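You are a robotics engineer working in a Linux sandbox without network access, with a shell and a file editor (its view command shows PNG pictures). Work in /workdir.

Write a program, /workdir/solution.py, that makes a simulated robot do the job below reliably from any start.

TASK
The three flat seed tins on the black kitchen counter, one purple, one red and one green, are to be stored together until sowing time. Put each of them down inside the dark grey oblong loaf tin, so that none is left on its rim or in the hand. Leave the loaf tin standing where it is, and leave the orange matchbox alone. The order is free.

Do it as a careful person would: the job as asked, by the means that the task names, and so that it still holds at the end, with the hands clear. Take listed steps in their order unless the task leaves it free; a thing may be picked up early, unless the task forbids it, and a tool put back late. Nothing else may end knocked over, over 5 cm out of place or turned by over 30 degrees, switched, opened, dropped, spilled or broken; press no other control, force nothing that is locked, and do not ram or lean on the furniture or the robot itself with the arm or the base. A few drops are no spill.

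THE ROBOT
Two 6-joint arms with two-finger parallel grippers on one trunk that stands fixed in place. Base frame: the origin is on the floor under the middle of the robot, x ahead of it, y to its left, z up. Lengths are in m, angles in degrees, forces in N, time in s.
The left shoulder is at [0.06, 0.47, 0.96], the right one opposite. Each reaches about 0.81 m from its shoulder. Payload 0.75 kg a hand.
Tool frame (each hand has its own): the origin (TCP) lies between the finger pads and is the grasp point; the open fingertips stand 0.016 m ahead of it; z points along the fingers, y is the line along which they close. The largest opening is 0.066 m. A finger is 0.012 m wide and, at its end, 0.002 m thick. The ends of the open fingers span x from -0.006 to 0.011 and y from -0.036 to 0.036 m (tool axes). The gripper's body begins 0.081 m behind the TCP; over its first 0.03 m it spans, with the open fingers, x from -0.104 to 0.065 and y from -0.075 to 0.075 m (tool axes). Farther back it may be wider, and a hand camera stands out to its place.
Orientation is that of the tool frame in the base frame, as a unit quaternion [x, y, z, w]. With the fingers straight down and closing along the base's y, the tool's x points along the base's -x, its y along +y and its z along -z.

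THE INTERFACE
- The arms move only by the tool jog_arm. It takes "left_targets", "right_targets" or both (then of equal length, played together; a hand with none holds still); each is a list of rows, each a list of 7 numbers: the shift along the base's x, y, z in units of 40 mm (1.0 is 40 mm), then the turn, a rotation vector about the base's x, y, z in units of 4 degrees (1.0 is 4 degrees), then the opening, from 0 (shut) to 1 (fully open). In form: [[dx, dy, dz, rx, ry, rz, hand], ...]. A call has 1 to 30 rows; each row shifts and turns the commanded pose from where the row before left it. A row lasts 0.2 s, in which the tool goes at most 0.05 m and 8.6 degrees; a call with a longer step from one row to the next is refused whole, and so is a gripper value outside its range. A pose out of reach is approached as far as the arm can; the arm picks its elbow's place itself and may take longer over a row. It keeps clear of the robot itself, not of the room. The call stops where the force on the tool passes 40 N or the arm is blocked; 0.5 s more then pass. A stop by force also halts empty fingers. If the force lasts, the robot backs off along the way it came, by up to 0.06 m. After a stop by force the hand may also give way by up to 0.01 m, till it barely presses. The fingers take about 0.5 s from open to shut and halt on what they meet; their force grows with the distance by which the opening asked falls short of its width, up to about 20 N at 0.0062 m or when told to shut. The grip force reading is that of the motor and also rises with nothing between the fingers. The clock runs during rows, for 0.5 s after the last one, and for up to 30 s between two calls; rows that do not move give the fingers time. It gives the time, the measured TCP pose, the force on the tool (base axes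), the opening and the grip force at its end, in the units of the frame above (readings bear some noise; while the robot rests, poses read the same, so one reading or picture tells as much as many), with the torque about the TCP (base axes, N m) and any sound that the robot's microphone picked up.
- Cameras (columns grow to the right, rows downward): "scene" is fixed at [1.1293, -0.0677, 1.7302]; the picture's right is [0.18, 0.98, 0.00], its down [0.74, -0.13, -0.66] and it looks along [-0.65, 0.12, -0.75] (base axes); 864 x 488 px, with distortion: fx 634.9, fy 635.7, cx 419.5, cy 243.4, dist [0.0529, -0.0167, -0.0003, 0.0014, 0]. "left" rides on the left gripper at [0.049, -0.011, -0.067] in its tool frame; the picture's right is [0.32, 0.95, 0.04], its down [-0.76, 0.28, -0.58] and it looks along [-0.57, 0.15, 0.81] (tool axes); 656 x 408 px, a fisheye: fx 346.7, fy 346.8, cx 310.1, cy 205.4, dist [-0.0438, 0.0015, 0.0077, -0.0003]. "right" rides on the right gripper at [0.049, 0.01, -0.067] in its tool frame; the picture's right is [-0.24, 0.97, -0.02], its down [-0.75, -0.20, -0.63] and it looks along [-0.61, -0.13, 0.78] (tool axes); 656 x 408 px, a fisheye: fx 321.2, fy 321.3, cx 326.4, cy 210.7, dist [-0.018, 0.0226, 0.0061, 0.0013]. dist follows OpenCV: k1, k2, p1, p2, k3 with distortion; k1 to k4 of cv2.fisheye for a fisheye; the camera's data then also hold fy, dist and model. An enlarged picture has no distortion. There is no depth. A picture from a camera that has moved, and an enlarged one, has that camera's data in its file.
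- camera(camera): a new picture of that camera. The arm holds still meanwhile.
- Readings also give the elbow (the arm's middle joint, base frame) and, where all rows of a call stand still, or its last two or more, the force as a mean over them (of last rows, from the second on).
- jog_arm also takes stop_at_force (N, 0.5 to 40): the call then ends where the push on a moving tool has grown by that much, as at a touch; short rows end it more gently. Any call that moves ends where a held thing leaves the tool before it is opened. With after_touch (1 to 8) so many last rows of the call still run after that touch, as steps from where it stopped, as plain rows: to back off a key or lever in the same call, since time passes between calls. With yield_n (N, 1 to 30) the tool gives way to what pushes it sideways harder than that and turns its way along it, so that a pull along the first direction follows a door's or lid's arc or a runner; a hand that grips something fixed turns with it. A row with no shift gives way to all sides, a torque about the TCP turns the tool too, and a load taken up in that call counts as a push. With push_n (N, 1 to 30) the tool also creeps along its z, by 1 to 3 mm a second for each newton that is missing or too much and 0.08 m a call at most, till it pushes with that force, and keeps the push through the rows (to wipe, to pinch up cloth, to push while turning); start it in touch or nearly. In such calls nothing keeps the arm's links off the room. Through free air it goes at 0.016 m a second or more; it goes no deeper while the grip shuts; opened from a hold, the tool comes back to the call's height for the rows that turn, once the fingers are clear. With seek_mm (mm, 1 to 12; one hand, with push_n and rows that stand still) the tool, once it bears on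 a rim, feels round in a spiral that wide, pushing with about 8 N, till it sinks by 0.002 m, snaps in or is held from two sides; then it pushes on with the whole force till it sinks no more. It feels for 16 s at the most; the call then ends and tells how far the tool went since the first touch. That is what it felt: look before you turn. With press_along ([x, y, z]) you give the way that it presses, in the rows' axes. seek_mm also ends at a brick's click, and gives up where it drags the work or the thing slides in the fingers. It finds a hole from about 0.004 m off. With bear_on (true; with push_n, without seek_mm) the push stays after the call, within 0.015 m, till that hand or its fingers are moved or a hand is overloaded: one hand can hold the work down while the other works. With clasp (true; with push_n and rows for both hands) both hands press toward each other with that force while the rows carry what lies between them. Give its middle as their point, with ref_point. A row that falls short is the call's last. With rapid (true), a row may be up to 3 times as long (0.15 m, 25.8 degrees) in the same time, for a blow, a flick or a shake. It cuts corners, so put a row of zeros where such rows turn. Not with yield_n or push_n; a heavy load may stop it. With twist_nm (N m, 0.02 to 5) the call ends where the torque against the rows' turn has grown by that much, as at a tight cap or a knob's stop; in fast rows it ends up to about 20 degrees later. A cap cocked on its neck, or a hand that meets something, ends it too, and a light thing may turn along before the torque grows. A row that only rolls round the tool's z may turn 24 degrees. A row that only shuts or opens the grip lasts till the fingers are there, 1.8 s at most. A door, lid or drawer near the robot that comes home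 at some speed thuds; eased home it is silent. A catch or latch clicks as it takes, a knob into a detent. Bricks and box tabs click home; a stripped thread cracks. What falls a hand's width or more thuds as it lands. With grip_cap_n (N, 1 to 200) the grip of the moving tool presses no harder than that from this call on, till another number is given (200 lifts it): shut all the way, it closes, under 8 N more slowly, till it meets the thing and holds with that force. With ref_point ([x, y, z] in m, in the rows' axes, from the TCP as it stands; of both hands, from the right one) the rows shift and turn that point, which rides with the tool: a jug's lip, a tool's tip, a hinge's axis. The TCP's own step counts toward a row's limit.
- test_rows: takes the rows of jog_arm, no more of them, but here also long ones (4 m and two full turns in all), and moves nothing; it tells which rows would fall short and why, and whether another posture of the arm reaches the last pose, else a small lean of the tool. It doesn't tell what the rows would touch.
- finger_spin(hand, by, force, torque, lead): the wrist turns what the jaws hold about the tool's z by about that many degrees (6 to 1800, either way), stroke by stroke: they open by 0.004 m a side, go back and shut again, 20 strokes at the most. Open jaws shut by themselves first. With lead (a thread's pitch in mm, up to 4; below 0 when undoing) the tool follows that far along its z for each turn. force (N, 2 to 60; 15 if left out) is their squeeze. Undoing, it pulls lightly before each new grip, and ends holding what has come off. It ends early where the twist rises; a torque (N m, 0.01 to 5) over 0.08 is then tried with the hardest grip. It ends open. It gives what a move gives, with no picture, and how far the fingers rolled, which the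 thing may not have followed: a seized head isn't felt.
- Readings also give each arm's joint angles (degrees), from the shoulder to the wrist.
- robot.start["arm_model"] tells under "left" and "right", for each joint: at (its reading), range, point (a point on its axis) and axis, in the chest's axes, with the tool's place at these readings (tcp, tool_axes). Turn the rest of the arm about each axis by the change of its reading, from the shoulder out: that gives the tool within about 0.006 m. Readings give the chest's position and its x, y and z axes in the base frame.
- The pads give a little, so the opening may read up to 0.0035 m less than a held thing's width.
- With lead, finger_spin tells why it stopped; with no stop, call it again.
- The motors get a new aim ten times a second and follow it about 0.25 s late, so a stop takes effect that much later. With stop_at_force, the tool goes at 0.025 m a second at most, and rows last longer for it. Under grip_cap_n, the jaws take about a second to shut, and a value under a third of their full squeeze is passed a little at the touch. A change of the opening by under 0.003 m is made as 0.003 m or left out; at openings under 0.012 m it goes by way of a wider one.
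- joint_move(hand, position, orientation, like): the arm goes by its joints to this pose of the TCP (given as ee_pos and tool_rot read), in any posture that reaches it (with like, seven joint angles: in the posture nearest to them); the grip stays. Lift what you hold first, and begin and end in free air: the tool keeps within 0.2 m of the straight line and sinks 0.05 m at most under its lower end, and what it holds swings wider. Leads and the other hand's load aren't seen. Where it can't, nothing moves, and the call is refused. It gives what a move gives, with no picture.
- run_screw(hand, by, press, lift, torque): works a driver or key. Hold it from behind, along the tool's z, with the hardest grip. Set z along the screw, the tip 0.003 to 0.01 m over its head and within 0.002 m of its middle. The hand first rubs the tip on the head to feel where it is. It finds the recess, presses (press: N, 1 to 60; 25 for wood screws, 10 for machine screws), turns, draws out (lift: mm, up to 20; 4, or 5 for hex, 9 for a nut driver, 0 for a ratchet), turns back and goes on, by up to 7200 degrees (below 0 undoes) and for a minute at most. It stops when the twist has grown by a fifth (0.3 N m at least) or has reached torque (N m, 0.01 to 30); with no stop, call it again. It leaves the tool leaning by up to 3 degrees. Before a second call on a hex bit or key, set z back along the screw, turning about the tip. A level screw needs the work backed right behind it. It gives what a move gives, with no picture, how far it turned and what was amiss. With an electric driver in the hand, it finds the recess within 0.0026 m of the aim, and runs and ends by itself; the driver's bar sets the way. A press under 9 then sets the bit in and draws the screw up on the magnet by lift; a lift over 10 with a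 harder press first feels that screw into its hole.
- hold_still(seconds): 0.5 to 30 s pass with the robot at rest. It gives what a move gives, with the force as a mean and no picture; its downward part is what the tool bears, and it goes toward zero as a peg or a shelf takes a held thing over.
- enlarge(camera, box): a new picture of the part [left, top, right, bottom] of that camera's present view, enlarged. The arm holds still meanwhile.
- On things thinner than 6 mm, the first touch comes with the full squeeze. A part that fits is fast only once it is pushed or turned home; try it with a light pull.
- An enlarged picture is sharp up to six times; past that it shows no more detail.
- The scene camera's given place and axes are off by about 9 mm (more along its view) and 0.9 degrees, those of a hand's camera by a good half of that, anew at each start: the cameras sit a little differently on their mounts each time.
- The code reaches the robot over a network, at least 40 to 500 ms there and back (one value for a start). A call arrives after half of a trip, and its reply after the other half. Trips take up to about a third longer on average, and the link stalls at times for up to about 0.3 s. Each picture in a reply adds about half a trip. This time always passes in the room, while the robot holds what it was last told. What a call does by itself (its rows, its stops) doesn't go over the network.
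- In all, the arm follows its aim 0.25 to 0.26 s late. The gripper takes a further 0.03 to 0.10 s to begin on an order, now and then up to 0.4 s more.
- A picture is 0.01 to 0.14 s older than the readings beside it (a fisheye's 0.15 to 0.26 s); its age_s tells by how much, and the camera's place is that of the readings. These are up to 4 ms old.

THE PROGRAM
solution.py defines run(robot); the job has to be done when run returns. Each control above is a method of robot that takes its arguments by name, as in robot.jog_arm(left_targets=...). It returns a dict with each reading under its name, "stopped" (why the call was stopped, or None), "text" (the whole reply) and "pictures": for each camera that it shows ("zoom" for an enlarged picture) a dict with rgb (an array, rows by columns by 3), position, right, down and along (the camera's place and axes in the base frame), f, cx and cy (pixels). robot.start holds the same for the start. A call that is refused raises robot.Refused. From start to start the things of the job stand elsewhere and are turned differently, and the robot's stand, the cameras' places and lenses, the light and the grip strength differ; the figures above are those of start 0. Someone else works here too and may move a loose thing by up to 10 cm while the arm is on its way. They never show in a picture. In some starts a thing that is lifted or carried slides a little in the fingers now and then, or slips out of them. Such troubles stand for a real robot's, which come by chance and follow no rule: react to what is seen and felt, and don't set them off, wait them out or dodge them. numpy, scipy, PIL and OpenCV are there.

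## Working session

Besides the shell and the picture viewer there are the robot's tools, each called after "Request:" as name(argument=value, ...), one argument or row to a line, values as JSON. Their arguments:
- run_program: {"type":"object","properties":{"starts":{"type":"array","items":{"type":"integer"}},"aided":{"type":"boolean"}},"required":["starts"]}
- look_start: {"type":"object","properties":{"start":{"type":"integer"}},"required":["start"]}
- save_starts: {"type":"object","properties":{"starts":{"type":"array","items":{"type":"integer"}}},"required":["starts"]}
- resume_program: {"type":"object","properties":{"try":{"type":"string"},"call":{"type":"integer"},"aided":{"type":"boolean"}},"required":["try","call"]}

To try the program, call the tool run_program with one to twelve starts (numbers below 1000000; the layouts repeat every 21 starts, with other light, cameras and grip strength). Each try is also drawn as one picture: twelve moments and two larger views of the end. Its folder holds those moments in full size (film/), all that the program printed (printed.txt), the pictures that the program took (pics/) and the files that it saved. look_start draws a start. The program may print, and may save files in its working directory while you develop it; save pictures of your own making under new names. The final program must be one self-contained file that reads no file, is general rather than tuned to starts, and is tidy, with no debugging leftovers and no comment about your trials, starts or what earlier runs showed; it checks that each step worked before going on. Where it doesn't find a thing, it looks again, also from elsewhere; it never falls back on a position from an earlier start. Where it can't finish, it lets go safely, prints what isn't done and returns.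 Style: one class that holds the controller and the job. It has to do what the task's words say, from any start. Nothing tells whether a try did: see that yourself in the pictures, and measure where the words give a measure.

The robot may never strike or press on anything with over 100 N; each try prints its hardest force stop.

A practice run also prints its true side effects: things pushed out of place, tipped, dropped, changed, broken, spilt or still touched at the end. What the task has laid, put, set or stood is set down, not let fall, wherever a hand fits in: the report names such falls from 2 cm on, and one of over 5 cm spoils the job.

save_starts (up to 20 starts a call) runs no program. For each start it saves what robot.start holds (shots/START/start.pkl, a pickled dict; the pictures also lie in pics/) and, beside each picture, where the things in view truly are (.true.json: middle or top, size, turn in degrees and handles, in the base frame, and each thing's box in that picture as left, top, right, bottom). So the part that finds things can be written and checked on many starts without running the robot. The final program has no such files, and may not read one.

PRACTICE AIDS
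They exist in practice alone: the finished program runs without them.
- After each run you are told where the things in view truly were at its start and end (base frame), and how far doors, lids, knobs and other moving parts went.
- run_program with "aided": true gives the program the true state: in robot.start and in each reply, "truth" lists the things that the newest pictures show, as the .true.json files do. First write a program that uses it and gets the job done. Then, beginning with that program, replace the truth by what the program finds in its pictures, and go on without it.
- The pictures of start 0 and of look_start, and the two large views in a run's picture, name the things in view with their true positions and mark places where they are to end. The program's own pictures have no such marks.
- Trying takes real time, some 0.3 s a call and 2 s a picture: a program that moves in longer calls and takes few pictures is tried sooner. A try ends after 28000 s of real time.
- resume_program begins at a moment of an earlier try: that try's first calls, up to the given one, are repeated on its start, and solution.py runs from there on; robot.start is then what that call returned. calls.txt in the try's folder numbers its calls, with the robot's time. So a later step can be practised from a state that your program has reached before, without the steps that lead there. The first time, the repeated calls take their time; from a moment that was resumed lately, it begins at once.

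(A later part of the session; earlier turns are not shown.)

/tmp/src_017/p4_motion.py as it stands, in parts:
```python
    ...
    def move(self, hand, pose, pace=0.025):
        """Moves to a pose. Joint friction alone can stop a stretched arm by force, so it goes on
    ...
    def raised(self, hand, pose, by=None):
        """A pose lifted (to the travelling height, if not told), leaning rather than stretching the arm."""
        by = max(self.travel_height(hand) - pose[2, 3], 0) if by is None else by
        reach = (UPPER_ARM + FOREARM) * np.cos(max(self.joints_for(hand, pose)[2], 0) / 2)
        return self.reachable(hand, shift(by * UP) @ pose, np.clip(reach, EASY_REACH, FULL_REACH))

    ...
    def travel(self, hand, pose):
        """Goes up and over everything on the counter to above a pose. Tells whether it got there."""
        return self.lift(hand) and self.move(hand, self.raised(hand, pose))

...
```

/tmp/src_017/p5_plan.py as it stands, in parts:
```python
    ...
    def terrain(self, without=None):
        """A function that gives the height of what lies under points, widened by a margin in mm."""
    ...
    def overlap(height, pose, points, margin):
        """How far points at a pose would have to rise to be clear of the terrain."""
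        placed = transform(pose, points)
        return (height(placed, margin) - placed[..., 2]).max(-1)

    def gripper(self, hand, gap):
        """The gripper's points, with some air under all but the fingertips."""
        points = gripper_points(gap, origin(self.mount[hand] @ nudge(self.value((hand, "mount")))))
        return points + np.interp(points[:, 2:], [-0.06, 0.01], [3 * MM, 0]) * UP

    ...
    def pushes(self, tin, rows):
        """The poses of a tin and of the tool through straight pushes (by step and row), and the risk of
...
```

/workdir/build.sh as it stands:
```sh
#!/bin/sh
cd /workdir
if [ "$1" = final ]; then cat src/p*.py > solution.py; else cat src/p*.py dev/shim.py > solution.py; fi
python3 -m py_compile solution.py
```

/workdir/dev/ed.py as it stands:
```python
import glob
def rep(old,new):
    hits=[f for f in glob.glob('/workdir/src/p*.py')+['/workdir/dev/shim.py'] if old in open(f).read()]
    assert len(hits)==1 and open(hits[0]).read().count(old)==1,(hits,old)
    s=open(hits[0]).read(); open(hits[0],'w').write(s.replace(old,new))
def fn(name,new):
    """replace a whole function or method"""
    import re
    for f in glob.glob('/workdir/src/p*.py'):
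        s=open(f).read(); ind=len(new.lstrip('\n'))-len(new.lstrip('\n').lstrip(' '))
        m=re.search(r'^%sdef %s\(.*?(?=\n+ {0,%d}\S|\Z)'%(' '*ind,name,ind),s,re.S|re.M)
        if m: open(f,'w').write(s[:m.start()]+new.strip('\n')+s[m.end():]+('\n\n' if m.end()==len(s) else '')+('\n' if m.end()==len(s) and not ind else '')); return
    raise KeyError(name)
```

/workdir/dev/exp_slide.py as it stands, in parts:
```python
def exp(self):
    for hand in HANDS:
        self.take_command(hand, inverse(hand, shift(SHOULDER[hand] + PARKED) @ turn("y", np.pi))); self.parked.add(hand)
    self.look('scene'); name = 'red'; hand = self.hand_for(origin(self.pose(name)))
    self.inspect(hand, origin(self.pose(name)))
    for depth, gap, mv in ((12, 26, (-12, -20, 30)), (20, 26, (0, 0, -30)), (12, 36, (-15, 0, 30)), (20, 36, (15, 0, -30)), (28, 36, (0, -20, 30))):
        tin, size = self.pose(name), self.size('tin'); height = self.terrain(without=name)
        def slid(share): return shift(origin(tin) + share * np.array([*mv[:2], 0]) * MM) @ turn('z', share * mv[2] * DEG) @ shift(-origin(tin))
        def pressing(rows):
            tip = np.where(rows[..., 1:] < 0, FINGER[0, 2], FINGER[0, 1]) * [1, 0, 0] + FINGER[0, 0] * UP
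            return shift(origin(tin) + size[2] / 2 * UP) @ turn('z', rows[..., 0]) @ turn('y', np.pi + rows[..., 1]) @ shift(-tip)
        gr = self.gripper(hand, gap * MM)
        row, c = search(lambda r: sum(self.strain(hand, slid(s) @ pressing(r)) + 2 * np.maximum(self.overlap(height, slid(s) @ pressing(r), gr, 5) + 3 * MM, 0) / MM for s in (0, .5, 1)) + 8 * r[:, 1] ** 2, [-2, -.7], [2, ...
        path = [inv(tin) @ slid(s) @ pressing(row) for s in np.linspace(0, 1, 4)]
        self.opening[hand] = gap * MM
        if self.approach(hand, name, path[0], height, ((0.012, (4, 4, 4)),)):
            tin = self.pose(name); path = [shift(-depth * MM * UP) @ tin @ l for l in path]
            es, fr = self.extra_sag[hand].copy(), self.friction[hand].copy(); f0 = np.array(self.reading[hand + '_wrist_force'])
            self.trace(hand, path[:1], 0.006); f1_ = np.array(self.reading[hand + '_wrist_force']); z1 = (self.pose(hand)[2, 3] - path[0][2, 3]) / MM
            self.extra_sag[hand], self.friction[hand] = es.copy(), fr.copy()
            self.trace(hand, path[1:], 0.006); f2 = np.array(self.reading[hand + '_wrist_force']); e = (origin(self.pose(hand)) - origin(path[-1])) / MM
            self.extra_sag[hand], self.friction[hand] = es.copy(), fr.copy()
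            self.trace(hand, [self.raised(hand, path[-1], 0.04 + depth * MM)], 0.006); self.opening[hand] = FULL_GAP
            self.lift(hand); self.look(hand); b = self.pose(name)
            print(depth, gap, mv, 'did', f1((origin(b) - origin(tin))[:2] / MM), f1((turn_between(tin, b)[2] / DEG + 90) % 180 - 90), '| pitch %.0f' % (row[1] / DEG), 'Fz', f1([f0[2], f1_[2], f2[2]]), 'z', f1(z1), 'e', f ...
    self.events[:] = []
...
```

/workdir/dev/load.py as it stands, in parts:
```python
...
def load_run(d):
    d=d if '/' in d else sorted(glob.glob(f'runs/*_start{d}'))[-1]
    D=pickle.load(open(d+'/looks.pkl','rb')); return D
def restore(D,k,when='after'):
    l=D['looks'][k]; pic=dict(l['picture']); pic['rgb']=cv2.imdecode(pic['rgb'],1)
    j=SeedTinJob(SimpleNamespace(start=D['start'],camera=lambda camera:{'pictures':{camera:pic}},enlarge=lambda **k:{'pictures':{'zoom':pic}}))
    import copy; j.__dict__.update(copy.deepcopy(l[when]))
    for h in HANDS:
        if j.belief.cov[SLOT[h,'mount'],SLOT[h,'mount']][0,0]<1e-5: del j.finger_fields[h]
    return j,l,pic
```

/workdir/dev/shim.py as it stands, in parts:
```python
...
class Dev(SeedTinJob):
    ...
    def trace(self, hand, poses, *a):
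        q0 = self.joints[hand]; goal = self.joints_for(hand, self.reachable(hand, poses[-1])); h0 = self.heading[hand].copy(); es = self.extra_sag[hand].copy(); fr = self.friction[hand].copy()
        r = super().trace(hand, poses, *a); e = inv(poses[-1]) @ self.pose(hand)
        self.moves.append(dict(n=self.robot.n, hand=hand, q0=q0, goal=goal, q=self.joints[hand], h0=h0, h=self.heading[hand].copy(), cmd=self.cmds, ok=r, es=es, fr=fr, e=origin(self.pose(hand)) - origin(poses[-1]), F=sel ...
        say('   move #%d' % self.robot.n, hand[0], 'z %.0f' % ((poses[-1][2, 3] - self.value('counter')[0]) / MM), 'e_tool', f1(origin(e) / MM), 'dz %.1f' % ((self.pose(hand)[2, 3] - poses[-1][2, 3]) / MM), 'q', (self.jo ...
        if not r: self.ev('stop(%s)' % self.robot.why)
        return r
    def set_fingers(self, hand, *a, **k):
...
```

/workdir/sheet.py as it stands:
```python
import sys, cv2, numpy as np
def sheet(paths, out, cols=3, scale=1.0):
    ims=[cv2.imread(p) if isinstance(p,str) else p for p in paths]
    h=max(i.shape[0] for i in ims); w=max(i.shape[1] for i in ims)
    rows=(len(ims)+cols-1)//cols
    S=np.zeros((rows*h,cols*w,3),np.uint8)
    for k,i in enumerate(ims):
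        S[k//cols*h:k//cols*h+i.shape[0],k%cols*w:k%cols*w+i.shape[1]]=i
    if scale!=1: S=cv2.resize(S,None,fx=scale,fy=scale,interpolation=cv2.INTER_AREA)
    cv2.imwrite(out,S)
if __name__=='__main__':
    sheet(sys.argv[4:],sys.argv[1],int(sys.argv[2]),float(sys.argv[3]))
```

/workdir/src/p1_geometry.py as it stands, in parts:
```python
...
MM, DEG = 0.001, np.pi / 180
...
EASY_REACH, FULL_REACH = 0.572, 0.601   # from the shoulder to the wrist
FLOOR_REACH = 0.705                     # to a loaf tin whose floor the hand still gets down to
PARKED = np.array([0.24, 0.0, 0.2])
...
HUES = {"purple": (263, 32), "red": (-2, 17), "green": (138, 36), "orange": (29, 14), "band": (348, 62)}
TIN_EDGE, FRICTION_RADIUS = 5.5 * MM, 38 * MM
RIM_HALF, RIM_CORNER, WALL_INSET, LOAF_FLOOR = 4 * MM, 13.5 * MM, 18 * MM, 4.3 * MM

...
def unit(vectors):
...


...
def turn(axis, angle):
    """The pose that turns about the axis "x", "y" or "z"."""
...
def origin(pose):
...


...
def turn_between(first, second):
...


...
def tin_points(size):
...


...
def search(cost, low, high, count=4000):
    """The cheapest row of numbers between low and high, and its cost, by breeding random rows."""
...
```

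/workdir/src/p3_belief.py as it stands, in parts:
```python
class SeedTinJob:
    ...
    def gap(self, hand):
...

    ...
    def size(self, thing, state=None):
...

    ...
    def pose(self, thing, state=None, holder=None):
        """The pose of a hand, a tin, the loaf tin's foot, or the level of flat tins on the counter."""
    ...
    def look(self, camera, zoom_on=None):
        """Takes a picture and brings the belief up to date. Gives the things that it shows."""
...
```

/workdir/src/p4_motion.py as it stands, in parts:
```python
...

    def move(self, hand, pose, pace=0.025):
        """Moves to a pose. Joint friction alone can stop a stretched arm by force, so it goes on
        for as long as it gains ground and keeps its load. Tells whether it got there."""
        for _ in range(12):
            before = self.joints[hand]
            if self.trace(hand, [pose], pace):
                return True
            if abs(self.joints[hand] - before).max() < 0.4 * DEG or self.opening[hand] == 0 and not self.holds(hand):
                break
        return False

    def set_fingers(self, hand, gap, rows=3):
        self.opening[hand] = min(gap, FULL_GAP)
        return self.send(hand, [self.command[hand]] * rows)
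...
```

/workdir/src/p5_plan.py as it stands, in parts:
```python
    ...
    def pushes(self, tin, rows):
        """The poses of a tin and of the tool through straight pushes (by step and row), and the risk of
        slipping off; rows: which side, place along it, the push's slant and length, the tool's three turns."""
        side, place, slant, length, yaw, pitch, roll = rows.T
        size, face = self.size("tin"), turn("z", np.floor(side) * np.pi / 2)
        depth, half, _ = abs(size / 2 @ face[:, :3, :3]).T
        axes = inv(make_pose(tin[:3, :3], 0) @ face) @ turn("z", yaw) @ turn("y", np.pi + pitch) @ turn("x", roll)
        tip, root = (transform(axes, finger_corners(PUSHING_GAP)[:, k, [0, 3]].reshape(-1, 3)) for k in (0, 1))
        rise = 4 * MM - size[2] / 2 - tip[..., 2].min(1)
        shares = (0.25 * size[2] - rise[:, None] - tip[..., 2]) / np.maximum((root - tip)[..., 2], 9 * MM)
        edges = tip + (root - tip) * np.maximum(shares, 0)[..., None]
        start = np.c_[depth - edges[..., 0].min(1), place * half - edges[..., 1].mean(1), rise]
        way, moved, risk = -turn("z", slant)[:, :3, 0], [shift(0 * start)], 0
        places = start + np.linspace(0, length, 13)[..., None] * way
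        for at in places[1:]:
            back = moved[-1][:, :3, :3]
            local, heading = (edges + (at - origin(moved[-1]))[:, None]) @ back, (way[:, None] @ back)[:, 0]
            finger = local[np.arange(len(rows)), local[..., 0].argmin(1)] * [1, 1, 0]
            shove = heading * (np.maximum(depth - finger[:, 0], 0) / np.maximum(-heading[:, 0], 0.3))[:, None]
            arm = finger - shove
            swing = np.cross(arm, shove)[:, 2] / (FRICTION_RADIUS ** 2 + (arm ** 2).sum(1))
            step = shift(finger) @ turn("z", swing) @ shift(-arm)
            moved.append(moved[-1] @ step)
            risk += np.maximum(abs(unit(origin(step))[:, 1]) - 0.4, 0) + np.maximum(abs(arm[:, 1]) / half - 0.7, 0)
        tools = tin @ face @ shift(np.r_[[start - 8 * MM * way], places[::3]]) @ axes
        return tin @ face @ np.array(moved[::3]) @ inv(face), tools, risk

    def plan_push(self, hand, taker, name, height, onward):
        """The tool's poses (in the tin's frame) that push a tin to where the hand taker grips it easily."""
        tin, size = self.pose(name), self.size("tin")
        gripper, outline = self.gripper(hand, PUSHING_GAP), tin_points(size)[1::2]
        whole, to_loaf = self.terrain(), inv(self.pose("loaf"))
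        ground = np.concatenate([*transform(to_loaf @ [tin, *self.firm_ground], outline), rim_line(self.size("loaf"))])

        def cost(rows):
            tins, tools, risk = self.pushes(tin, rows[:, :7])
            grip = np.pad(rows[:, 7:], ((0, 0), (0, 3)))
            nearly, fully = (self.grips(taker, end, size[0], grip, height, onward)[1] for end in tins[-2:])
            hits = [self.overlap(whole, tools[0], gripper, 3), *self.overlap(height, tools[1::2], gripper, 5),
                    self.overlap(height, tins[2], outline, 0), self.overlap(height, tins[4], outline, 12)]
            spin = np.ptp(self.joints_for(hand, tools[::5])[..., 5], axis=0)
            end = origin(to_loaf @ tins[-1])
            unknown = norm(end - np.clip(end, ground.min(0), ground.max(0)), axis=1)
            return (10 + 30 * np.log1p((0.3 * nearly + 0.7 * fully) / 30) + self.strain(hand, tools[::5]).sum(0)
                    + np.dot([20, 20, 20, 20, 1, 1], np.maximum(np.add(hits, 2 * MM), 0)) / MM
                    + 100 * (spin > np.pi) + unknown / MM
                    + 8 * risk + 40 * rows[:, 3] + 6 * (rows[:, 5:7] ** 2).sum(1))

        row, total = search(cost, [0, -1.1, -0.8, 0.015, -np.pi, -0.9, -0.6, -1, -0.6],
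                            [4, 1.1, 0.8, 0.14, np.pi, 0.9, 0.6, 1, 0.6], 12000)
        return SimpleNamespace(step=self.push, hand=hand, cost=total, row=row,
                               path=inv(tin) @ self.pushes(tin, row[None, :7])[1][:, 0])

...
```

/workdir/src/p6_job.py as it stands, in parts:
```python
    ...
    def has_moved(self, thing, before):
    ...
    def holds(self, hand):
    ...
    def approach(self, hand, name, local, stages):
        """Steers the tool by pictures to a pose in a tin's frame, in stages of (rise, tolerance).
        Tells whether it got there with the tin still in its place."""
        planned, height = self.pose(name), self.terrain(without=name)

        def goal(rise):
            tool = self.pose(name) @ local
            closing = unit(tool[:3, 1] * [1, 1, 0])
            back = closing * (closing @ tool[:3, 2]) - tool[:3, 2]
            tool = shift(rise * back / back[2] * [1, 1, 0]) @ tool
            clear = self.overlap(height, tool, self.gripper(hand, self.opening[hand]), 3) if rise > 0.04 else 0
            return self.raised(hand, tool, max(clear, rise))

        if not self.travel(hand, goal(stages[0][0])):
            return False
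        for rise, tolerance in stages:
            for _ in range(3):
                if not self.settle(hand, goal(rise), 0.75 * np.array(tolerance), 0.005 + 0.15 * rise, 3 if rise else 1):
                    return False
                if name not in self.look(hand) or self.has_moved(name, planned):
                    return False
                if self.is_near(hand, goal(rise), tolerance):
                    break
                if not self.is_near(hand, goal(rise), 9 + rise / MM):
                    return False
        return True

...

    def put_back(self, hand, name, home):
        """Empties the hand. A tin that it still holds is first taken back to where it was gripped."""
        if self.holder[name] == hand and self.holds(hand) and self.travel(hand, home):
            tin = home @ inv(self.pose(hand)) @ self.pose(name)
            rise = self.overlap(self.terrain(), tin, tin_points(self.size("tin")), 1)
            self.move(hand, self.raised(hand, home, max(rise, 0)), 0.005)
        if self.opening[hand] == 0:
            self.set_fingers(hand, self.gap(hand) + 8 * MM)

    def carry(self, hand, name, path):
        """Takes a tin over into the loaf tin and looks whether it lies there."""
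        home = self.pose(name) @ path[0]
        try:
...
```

```bash
cd /workdir && cat > /tmp/e5.py <<'EOF'
exec(open('/workdir/dev/ed.py').read())
fn('move','''    def move(self, hand, pose, pace=0.025):
        """Moves to a pose. Joint friction alone can stop a stretched arm by force, so such an arm
        goes on for as long as it gains ground and keeps its load. Tells whether it got there."""
        ways = []
        while not self.trace(hand, [pose], pace):
            now = self.pose(hand)
            ways.append(norm(origin(now) - origin(pose)) + 0.1 * norm(turn_between(now, pose)))
            stuck = len(ways) > 3 and ways[-1] > ways[-4] - 3 * MM
            dropped = self.opening[hand] == 0 and not self.holds(hand)
            if stuck or dropped or self.joints[hand][2] > STRETCHED:
                return False
        return True
''')
rep('''FLOOR_REACH = 0.705 ''','''STRETCHED = 33 * DEG                    # the elbow's bend
FLOOR_REACH = 0.705 ''')
fn('put_back','''    def put_back(self, hand, name, home):
        """Empties the hand. A tin that it still holds is put down first, if possible where it came from."""
        if self.holder[name] == hand and self.holds(hand):
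            tool = home if self.travel(hand, home) else self.pose(hand)
            tin, height = tool @ inv(self.pose(hand)) @ self.pose(name), self.terrain()
            rise = max(self.overlap(height, tin, tin_points(self.size("tin")), 1),
                       self.overlap(height, tool, self.gripper(hand, self.gap(hand)), 3))
            if self.holds(hand):
                self.move(hand, self.raised(hand, tool, rise), 0.005)
        if self.opening[hand] == 0:
            self.set_fingers(hand, self.gap(hand) + 8 * MM)
''')
rep('''        planned, height = self.pose(name), self.terrain(without=name)
''','''        height = self.terrain(without=name)
''')
rep('''                if name not in self.look(hand) or self.has_moved(name, planned):
''','''                before = self.pose(name)
                if name not in self.look(hand) or self.has_moved(name, before):
''')
EOF
python3 /tmp/e5.py; ./build.sh; cat dev/t_slides.py; python3 dev/t_slides.py 'runs/016*' 'runs/018*';  python3 dev/t_slides.py 'runs/018*'
```

```text
exec(open('dev/load.py').read())
import re
for d in sorted(sum((glob.glob(g) for g in sys.argv[1:]),[])):
    D=load_run(d); L=open(d+'/log.txt').read().split('\n'); name=None; k=0
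    for i,l in enumerate(L):
        if l.startswith('STORE'): name=l.split()[1]
        if l.startswith(' look'): k=int(l.split()[1]); P=[]
        if l.startswith('  push'): P.append(l)
        if l=='slide':
            k2=[int(m.split()[1]) for m in L[i:] if m.startswith(' look') and 'scene' in m][0]
            a=restore(D,k)[0].pose(name); j=restore(D,min(k2+1,len(D['looks'])-1))[0]; b=j.pose(name) if name in j.holder else a*np.nan
            print(d[5:],name,min(P,key=lambda l:float(l.split('cost ')[1].split()[0])),'-> did',(origin(b)-origin(a))[:2]/MM,round((np.arctan2((inv(a)@b)[1,0],(inv(a)@b)[0,0])/DEG+90)%180-90,1))
016_start17 red   push right right 1.4 1.0 -15.3 31.6 179.6 13.6 10.3 -0.8 32.9 cost 16 expect 30.2 -9.3 37.1 -> did [33.7 -2.6] 23.7
016_start4 red   push right right 1.0 1.0 -26.6 24.9 176.0 24.0 14.7 0.0 -34.4 cost 20 expect 24.0 -6.7 35.1 -> did [21.1  0.7] 15.2
016_start5 red   push right right 0.5 -1.0 -1.0 56.3 23.7 -40.9 -4.7 0.9 28.0 cost 17 expect -55.9 -6.9 -62.6 -> did [-75.1 -42.2] -18.8
016_start6 red   push right right 1.6 1.0 -16.2 42.3 90.5 -9.9 13.6 0.0 -28.0 cost 14 expect 27.3 -32.3 51.2 -> did [ 15.4 -18.7] 13.6
018_start54 red   push right right 1.7 0.1 -24.5 49.3 50.3 -11.3 -2.2 -0.7 18.0 cost 23 expect 40.0 -17.8 19.2 -> did [ 41.7 -14.6] 7.9
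018_start54 red   push right right 1.7 0.1 -24.5 49.3 50.3 -11.3 -2.2 -0.7 18.0 cost 23 expect 40.0 -17.8 19.2 -> did [ 41.7 -14.6] 7.9
```

```bash
cd /workdir && cat > dev/t_pushfit.py <<'EOF'
exec(open('dev/load.py').read())
data=[]
for d in sorted(sum((glob.glob(g) for g in sys.argv[1:]),[])):
    L=open(d+'/log.txt').read().split('\n')
    if 'slide' not in L or d.endswith('017_start33') or d.endswith('017_start21'): continue
    D=load_run(d); name=None; k=0
    for i,l in enumerate(L):
        if l.startswith('STORE'): name=l.split()[1]
        if l.startswith(' look'): k=int(l.split()[1]); P=[]
        if l.startswith('  push'): P.append(l)
        if l=='slide':
            k2=[int(m.split()[1]) for m in L[i:] if m.startswith(' look') and 'scene' in m][0]
            j0=restore(D,k)[0]; a=j0.pose(name); j=restore(D,min(k2+1,len(D['looks'])-1))[0]; b=j.pose(name)
            row=np.array(min(P,key=lambda l:float(l.split('cost ')[1].split()[0])).split()[3:10],float)*[1,1,DEG,MM,DEG,DEG,DEG]
            if abs(row[1])<0.9: data.append((j0,a,b,row))
for c in (38,50,60,70,80):
    FRICTION_RADIUS=c*MM; E=[]
    for j,a,b,row in data:
        e=j.pushes(a,row[None])[0][-1,0]; r=inv(e)@b
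        E.append([*origin(r)[:2]/MM,(np.arctan2(r[1,0],r[0,0])/DEG+90)%180-90])
    print(c,np.sqrt(np.mean(np.square(E),0)),np.round(E).astype(int).tolist())
EOF
python3 dev/t_pushfit.py 'runs/017*' 'runs/018*'
```

```text
38 [ 7.4  3.6 15. ] [[12, -3, -15], [9, -3, -23], [4, -5, -17], [8, -3, -10], [5, -4, -10], [3, -2, -11]]
50 [13.6  2.1  5.6] [[18, -2, -5], [18, 4, -9], [12, -1, -6], [12, 0, -3], [11, -2, -2], [7, -2, -5]]
60 [16.9  3.6  1.4] [[22, -1, 0], [22, 8, -1], [16, 2, 0], [15, 2, 0], [14, -1, 2], [10, -1, -2]]
70 [19.   5.2  3.7] [[24, 0, 3], [24, 11, 4], [18, 4, 4], [17, 4, 3], [16, 1, 5], [11, -1, 0]]
80 [20.5  6.5  6.2] [[26, 1, 6], [26, 14, 8], [20, 6, 7], [18, 5, 5], [17, 2, 8], [12, 0, 2]]
```

```bash
cd /workdir && python3 - <<'EOF'
exec(open('/workdir/dev/ed.py').read())
rep('''            shove = heading * (np.maximum(depth - finger[:, 0], 0) / np.maximum(-heading[:, 0], 0.3))[:, None]
''','''            advance = np.maximum(depth - finger[:, 0], 0) / np.maximum(-heading[:, 0], 0.3)
            shove = advance[:, None] * heading * [1, SIDEWAYS_DRAG, 0]
''')
rep('''TIN_EDGE, FRICTION_RADIUS = 5.5 * MM, 38 * MM
''','''TIN_EDGE = 5.5 * MM
FRICTION_RADIUS, SIDEWAYS_DRAG = 38 * MM, 0.4   # how a pushed tin resists turning and follows a slanting push
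''')
EOF
sed -i 's/^for c in (38,50,60,70,80):/for c,SIDEWAYS_DRAG in product((26,32,38,44),(0,.2,.4,.6)):/; s/print(c,/print(c,SIDEWAYS_DRAG,/' dev/t_pushfit.py; python3 dev/t_pushfit.py 'runs/017*' 'runs/018*'
```

```text
26 0 [16.5  1.5  8. ] [[-18, -1, 1], [-23, 0, -16], [-18, -3, -10], [-7, 0, -3], [-13, -2, -2], [-15, -1, -3]]
26 0.2 [13.9  2.3 10.5] [[-15, -2, -4], [-20, -1, -20], [-16, -4, -13], [-5, -1, -6], [-11, -3, -4], [-13, -2, -6]]
26 0.4 [11.3  3.3 13.9] [[-11, -3, -9], [-16, -3, -24], [-14, -5, -17], [-3, -2, -8], [-9, -4, -8], [-10, -2, -9]]
26 0.6 [ 8.8  4.3 18. ] [[-7, -4, -15], [-13, -5, -30], [-12, -6, -21], [-2, -4, -11], [-7, -5, -12], [-8, -2, -12]]
32 0 [14.   1.3  6.1] [[-17, 0, 2], [-19, 2, -13], [-15, -2, -7], [-5, 1, -2], [-11, -1, 0], [-13, -1, -2]]
32 0.2 [11.   1.6  7.9] [[-13, -1, -1], [-15, 1, -16], [-12, -3, -10], [-3, 0, -4], [-9, -2, -2], [-11, -1, -4]]
32 0.4 [ 8.   2.3 10.4] [[-8, -2, -6], [-11, -1, -19], [-10, -4, -13], [-1, -1, -6], [-6, -3, -5], [-8, -2, -7]]
32 0.6 [ 5.   3.2 13.5] [[-3, -3, -10], [-7, -3, -23], [-7, -5, -16], [1, -2, -8], [-4, -4, -8], [-6, -2, -9]]
38 0 [11.7  1.8  4.5] [[-16, 0, 4], [-14, 4, -9], [-12, 0, -5], [-3, 2, 0], [-9, -1, 2], [-12, -1, -1]]
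38 0.2 [8.4 1.5 5.4] [[-11, -1, 1], [-10, 3, -11], [-9, -1, -6], [-1, 1, -2], [-6, -1, 0], [-9, -1, -2]]
38 0.4 [5.  1.6 7.1] [[-6, -2, -3], [-6, 1, -14], [-6, -2, -9], [1, 0, -3], [-4, -2, -2], [-6, -1, -4]]
38 0.6 [2.3 2.1 9.4] [[0, -2, -6], [-1, 0, -17], [-3, -3, -11], [3, -1, -5], [-1, -3, -4], [-3, -2, -6]]
44 0 [9.7 2.6 3.6] [[-14, 1, 5], [-10, 6, -6], [-9, 1, -2], [-2, 3, 2], [-7, 0, 4], [-11, -1, 1]]
44 0.2 [6.2 2.2 3.6] [[-9, 0, 3], [-6, 5, -7], [-6, 0, -3], [0, 2, 0], [-4, -1, 2], [-8, -1, -1]]
44 0.4 [2.9 1.8 4.4] [[-3, -1, 0], [-2, 4, -9], [-2, -1, -5], [3, 1, -1], [-1, -1, 1], [-5, -1, -2]]
44 0.6 [2.9 1.7 5.8] [[3, -2, -3], [3, 3, -11], [1, -1, -7], [5, 0, -3], [2, -2, -1], [-2, -1, -4]]
```

```bash
cd /workdir && python3 - <<'EOF'
exec(open('/workdir/dev/ed.py').read())
rep('38 * MM, 0.4 ','46 * MM, 0.4 ')
rep('''risk += np.maximum(abs(unit(origin(step))[:, 1]) - 0.4, 0) + np.maximum(abs(arm[:, 1]) / half - 0.7, 0)''','''risk += np.maximum(abs(arm[:, 1]) / half - 0.7, 0)''')
rep('[0, -1.1, -0.8, 0.015,','[0, -1.0, -0.65, 0.015,')
rep('[4, 1.1, 0.8, 0.14,','[4, 1.0, 0.65, 0.14,')
EOF
cat dev/t_push.py; python3 dev/t_push.py 0 4 5 6 12 17 25 26 33 38 46 47 2>&1 | tail -40
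```

```text
exec(open('dev/load.py').read())
def draw(j,h,n,p,txt):
    c=origin(j.pose(n)); H=j.terrain(); N=320
    g=lattice(c+[.16,.16,0],c-[.16,.16,0],(N,N,1)); im=np.clip((H(g)-j.value('counter')[0])/.08*200+30,0,255).reshape(N,N).T.astype(np.uint8)
    im=cv2.cvtColor(np.ascontiguousarray(im),cv2.COLOR_GRAY2BGR)
    px=lambda P: np.round((c[:2]+.16-P[...,:2])[...,::-1]*1000).astype(np.int32)
    tins,tools,_=j.pushes(j.pose(n),p.row[None,:7]); lv=j.value('counter')[0]
    for t,col in ((tins[0,0],(255,0,0)),(tins[-1,0],(0,255,0))): cv2.polylines(im,[cv2.convexHull(px(transform(t,tin_points(j.size('tin')))))],True,col,1)
    for t,col in ((tools[0,0],(0,0,255)),(tools[-1,0],(0,255,255))):
        P=transform(t,j.gripper(h,PUSHING_GAP))
        for q in P[P[:,2]<lv+.075]: cv2.circle(im,tuple(map(int,px(q))),2 if q[2]<lv+.018 else 0,col,-1)
    return label(im,txt)
if __name__=='__main__':
  ims=[]
  for i in map(int,sys.argv[1:]):
    j=true_job(i)
    for n in TINS: j.firm_ground.append(j.pose(n))
    for n in TINS:
        h=j.nearest_hand(origin(j.pose(n))); H=j.terrain(n); on={h:np.zeros(7)}; g=j.plan_grip(h,n,H,on)
        if g.cost>14:
            t=time.time(); p=j.plan_push(h,h,n,H,on); print(i,n,h,'grip',round(g.cost),'push',round(p.cost),p.row/[1,1,DEG,MM,DEG,DEG,DEG,1,DEG],round(time.time()-t,1))
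            ims.append(draw(j,h,n,p,f'{i}{n[0]} {g.cost:.0f}>{p.cost:.0f}'))
  sheet(ims,'pics/a.png',4,1)
0 green left grip 30 push 25 [  0.2  -0.5  17.9  53.  -56.8 -35.   -9.7   0.8  26.1] 2.2
4 red right grip 1290 push 103 [  3.3  -0.5 -37.2 112.6  51.6 -40.8   1.6   0.2  34.4] 2.1
5 red right grip 246 push 27 [  2.5   0.1 -22.   78.8  41.2 -34.6   1.   -0.4 -21.4] 2.1
6 red right grip 17 push 25 [  2.4  -0.    2.6  66.7  39.4 -33.1   3.6   0.5   8. ] 2.2
6 green left grip 17 push 24 [  1.3  -0.3   4.8  55.5 -23.4 -29.8   8.3  -0.9  -9.7] 2.1
12 red right grip 359 push 26 [  3.1  -0.2 -36.2  84.3 -19.8  -2.2 -19.   -0.7 -17. ] 2.2
17 red right grip 73 push 26 [  0.9   0.1 -21.8  71.3  71.8 -31.3  10.8  -0.5  19.6] 2.2
25 red right grip 1290 push 36 [  1.2   0.4  -3.5 114.6  14.3 -38.5 -23.5  -0.1 -33.9] 2.2
26 red right grip 246 push 27 [  2.9   0.  -17.4  80.6  42.2 -33.5   3.   -0.4 -20.4] 2.2
33 red right grip 359 push 26 [  3.6  -0.4 -37.2  82.1 145.9 -14.   20.9  -0.6 -16.9] 2.1
38 red right grip 73 push 26 [  0.4  -0.3   1.8  46.1  69.  -35.4  15.7  -0.3  23.5] 2.1
46 red right grip 1290 push 103 [  3.8  -0.4 -37.2 112.5  78.1 -33.   24.1   0.8  34.4] 2.2
47 red right grip 246 push 27 [  2.5  -0.2 -16.2 100.2  37.1 -35.    0.2   0.6   4.6] 2.2
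```

View /workdir/pics/a.png

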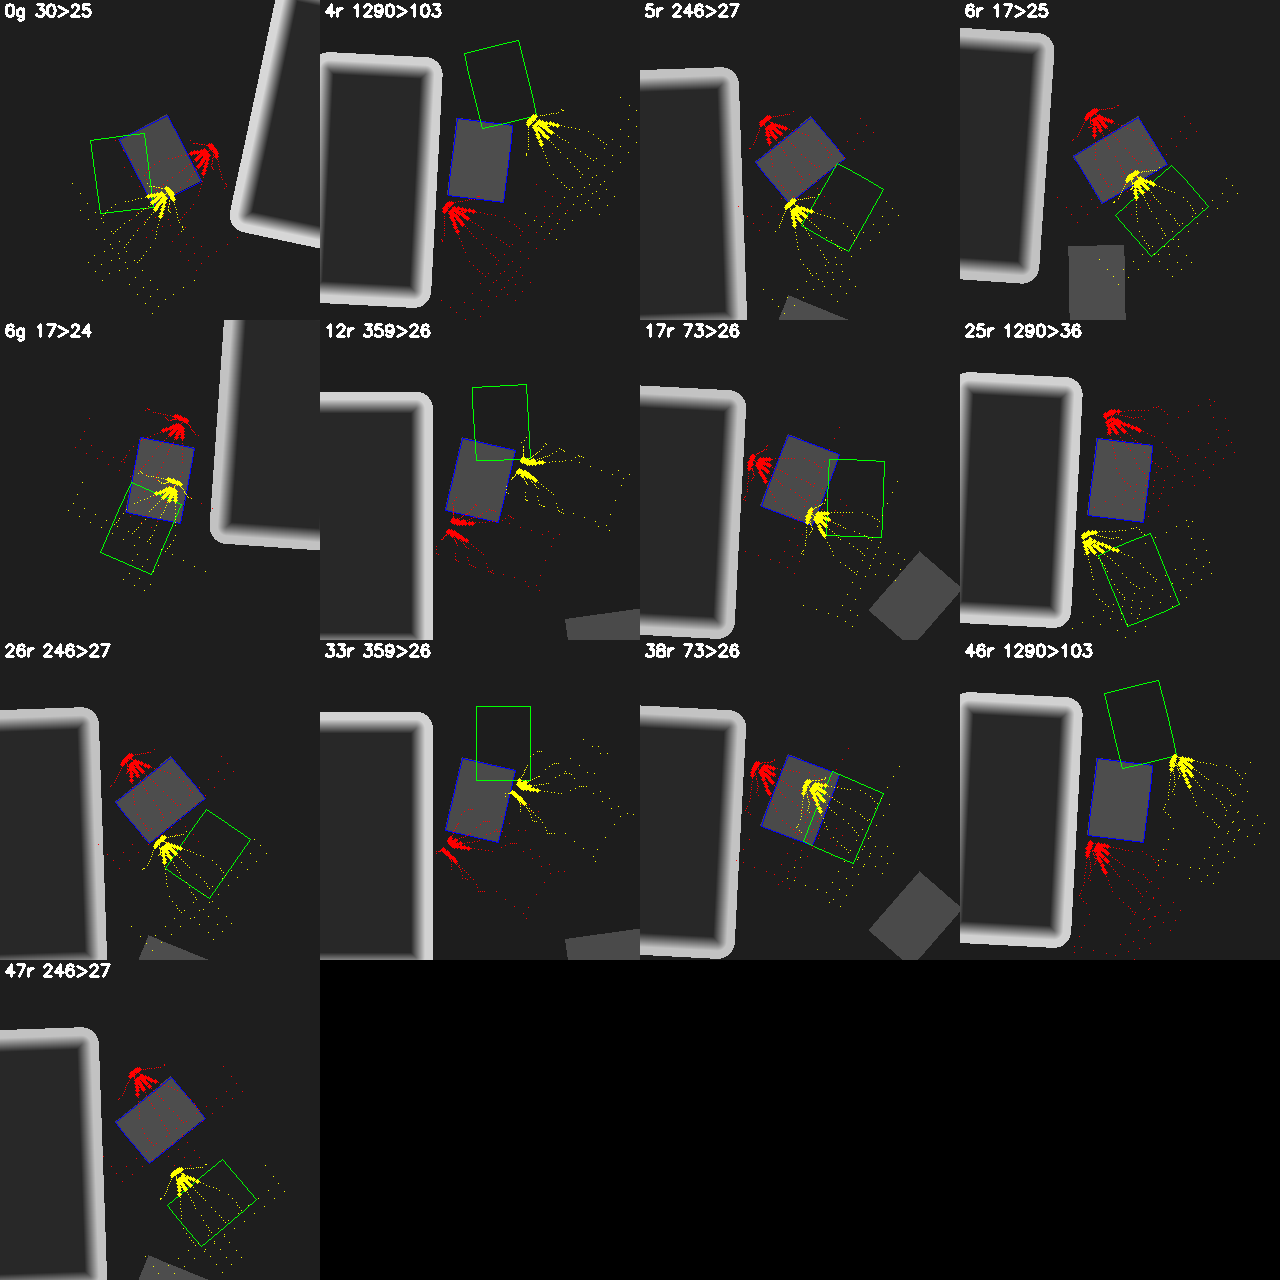

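```bash
cd /workdir && python3 - <<'EOF'
exec(open('/workdir/dev/ed.py').read())
rep('''            shove = advance[:, None] * heading * [1, SIDEWAYS_DRAG, 0]
''','''            shove = (advance * (abs(finger[:, 1]) < half - TIN_EDGE))[:, None] * heading * [1, SIDEWAYS_DRAG, 0]
''')
rep('''risk += np.maximum(abs(arm[:, 1]) / half - 0.7, 0)''','''risk += np.maximum(abs(finger[:, 1]) / half - 0.55, 0)''')
rep('''        row, total = search(cost, [0, -1.0, -0.65, 0.015, -np.pi, -0.9, -0.6, -1, -0.6],
                            [4, 1.0, 0.65, 0.14, np.pi, 0.9, 0.6, 1, 0.6], 12000)
''','''        low, high = [-0.9, -0.65, 0.015, -np.pi, -0.9, -0.6, -1, -0.6], [0.9, 0.65, 0.15, np.pi, 0.9, 0.6, 1, 0.6]
        row, total = min((search(cost, [side, *low], [side, *high]) for side in range(4)), key=lambda best: best[1])
''')
rep('turn("z", np.floor(side) * np.pi / 2)','turn("z", side * np.pi / 2)')
rep('+ 8 * risk + 40 * rows[:, 3] + 6 * (rows[:, 5:7] ** 2).sum(1))','+ 6 * risk + 40 * rows[:, 3] + 6 * (rows[:, [2, 5, 6]] ** 2).sum(1))')
EOF
python3 dev/t_push.py 0 4 5 6 12 17 25 26 33 38 46 47 67 54 2>&1 | tail -40
```

```text
0 green left grip 30 push 25 [  0.   -0.4   0.1  53.9 -56.2 -34.9  -9.2   0.9  26.6] 2.5
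4 red right grip 1291 push 49 [  1.    0.6  23.8 147.9  13.  -39.8 -21.2   0.9   7.2] 2.6
5 red right grip 246 push 28 [  2.   -0.5  -4.6 100.4  39.2 -34.8  -0.4   0.7 -10.7] 2.6
6 red right grip 17 push 25 [  2.    0.5  -4.1  53.2  29.8 -32.3  -4.   -0.4  -9.4] 2.5
6 green left grip 17 push 23 [  0.   -0.8 -14.5  28.1 -93.1 -21.7  -2.6   0.8  23.1] 2.7
12 red right grip 359 push 29 [  3.   -0.5 -33.1  89.5  81.9 -30.3  15.1   0.4  17. ] 2.5
17 red right grip 73 push 26 [  0.    0.1  -8.2  41.2  58.5 -37.3  -0.5   0.4 -21. ] 2.6
25 red right grip 1290 push 75 [  1.    0.2   0.9 135.6  13.6 -37.8 -16.2   0.1  13.4] 2.5
26 red right grip 246 push 27 [  2.   -0.2  -1.5  78.4  42.2 -33.    3.7  -0.1 -13.9] 2.6
33 red right grip 359 push 25 [  2.   -0.9 -23.3  48.8  78.9 -32.1   9.7  -0.   -9.6] 2.5
38 red right grip 73 push 26 [  0.   -0.2   2.8  65.5  69.5 -31.4  10.8  -0.6  19.4] 2.5
46 red right grip 1290 push 46 [  1.    0.5  12.2 109.5  15.5 -39.7 -22.3  -0.9 -26.4] 2.5
47 red right grip 246 push 28 [  2.   -0.3   2.1 119.4  34.5 -35.1   0.7  -0.3   0.1] 2.6
67 red right grip 1290 push 75 [  1.    0.3   2.2 146.9  14.5 -37.8 -20.4   0.2   1.5] 2.6
54 red right grip 359 push 25 [  2.   -0.9 -18.1  46.3  78.2 -32.8   8.9   0.2  -1.5] 2.9
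```

View /workdir/pics/a.png

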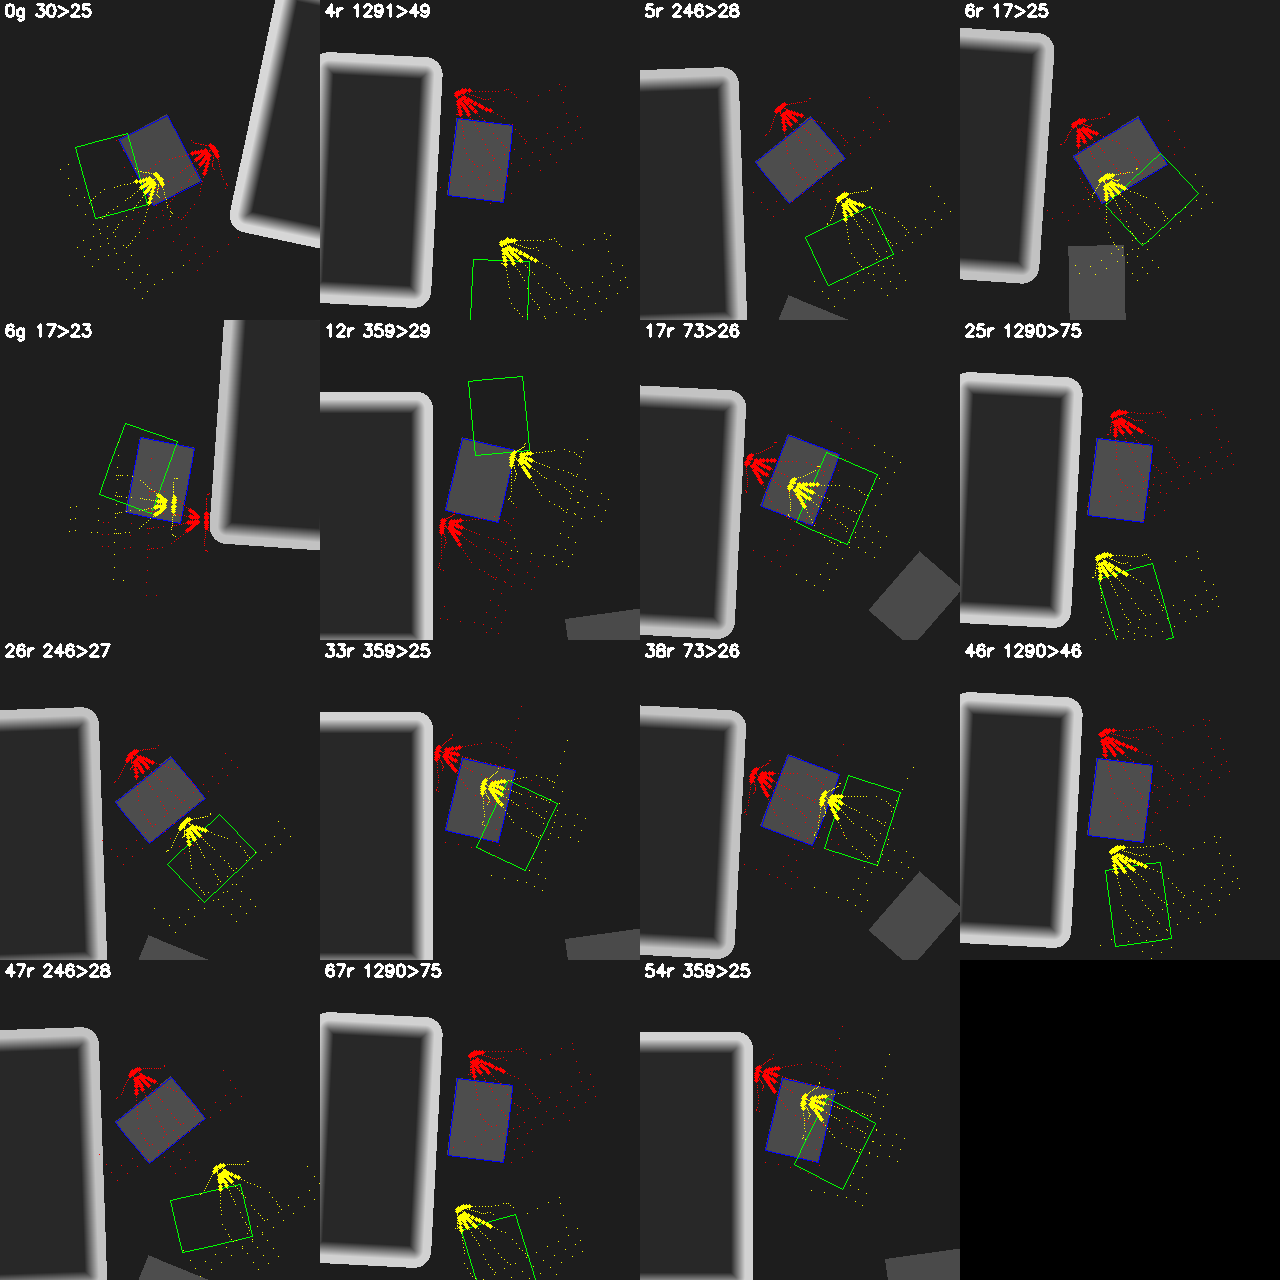

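```bash
cd /workdir && python3 - <<'EOF'
exec(open('/workdir/dev/ed.py').read())
rep('''        row, total = min((search(cost, [side, *low], [side, *high]) for side in range(4)), key=lambda best: best[1])
''','''        bests = [search(cost, [side, *low], [side, *high], 7000) for side in range(4)]
        row, total = min(bests, key=lambda best: best[1])
''')
EOF
./build.sh
```

```text
(no output)
```

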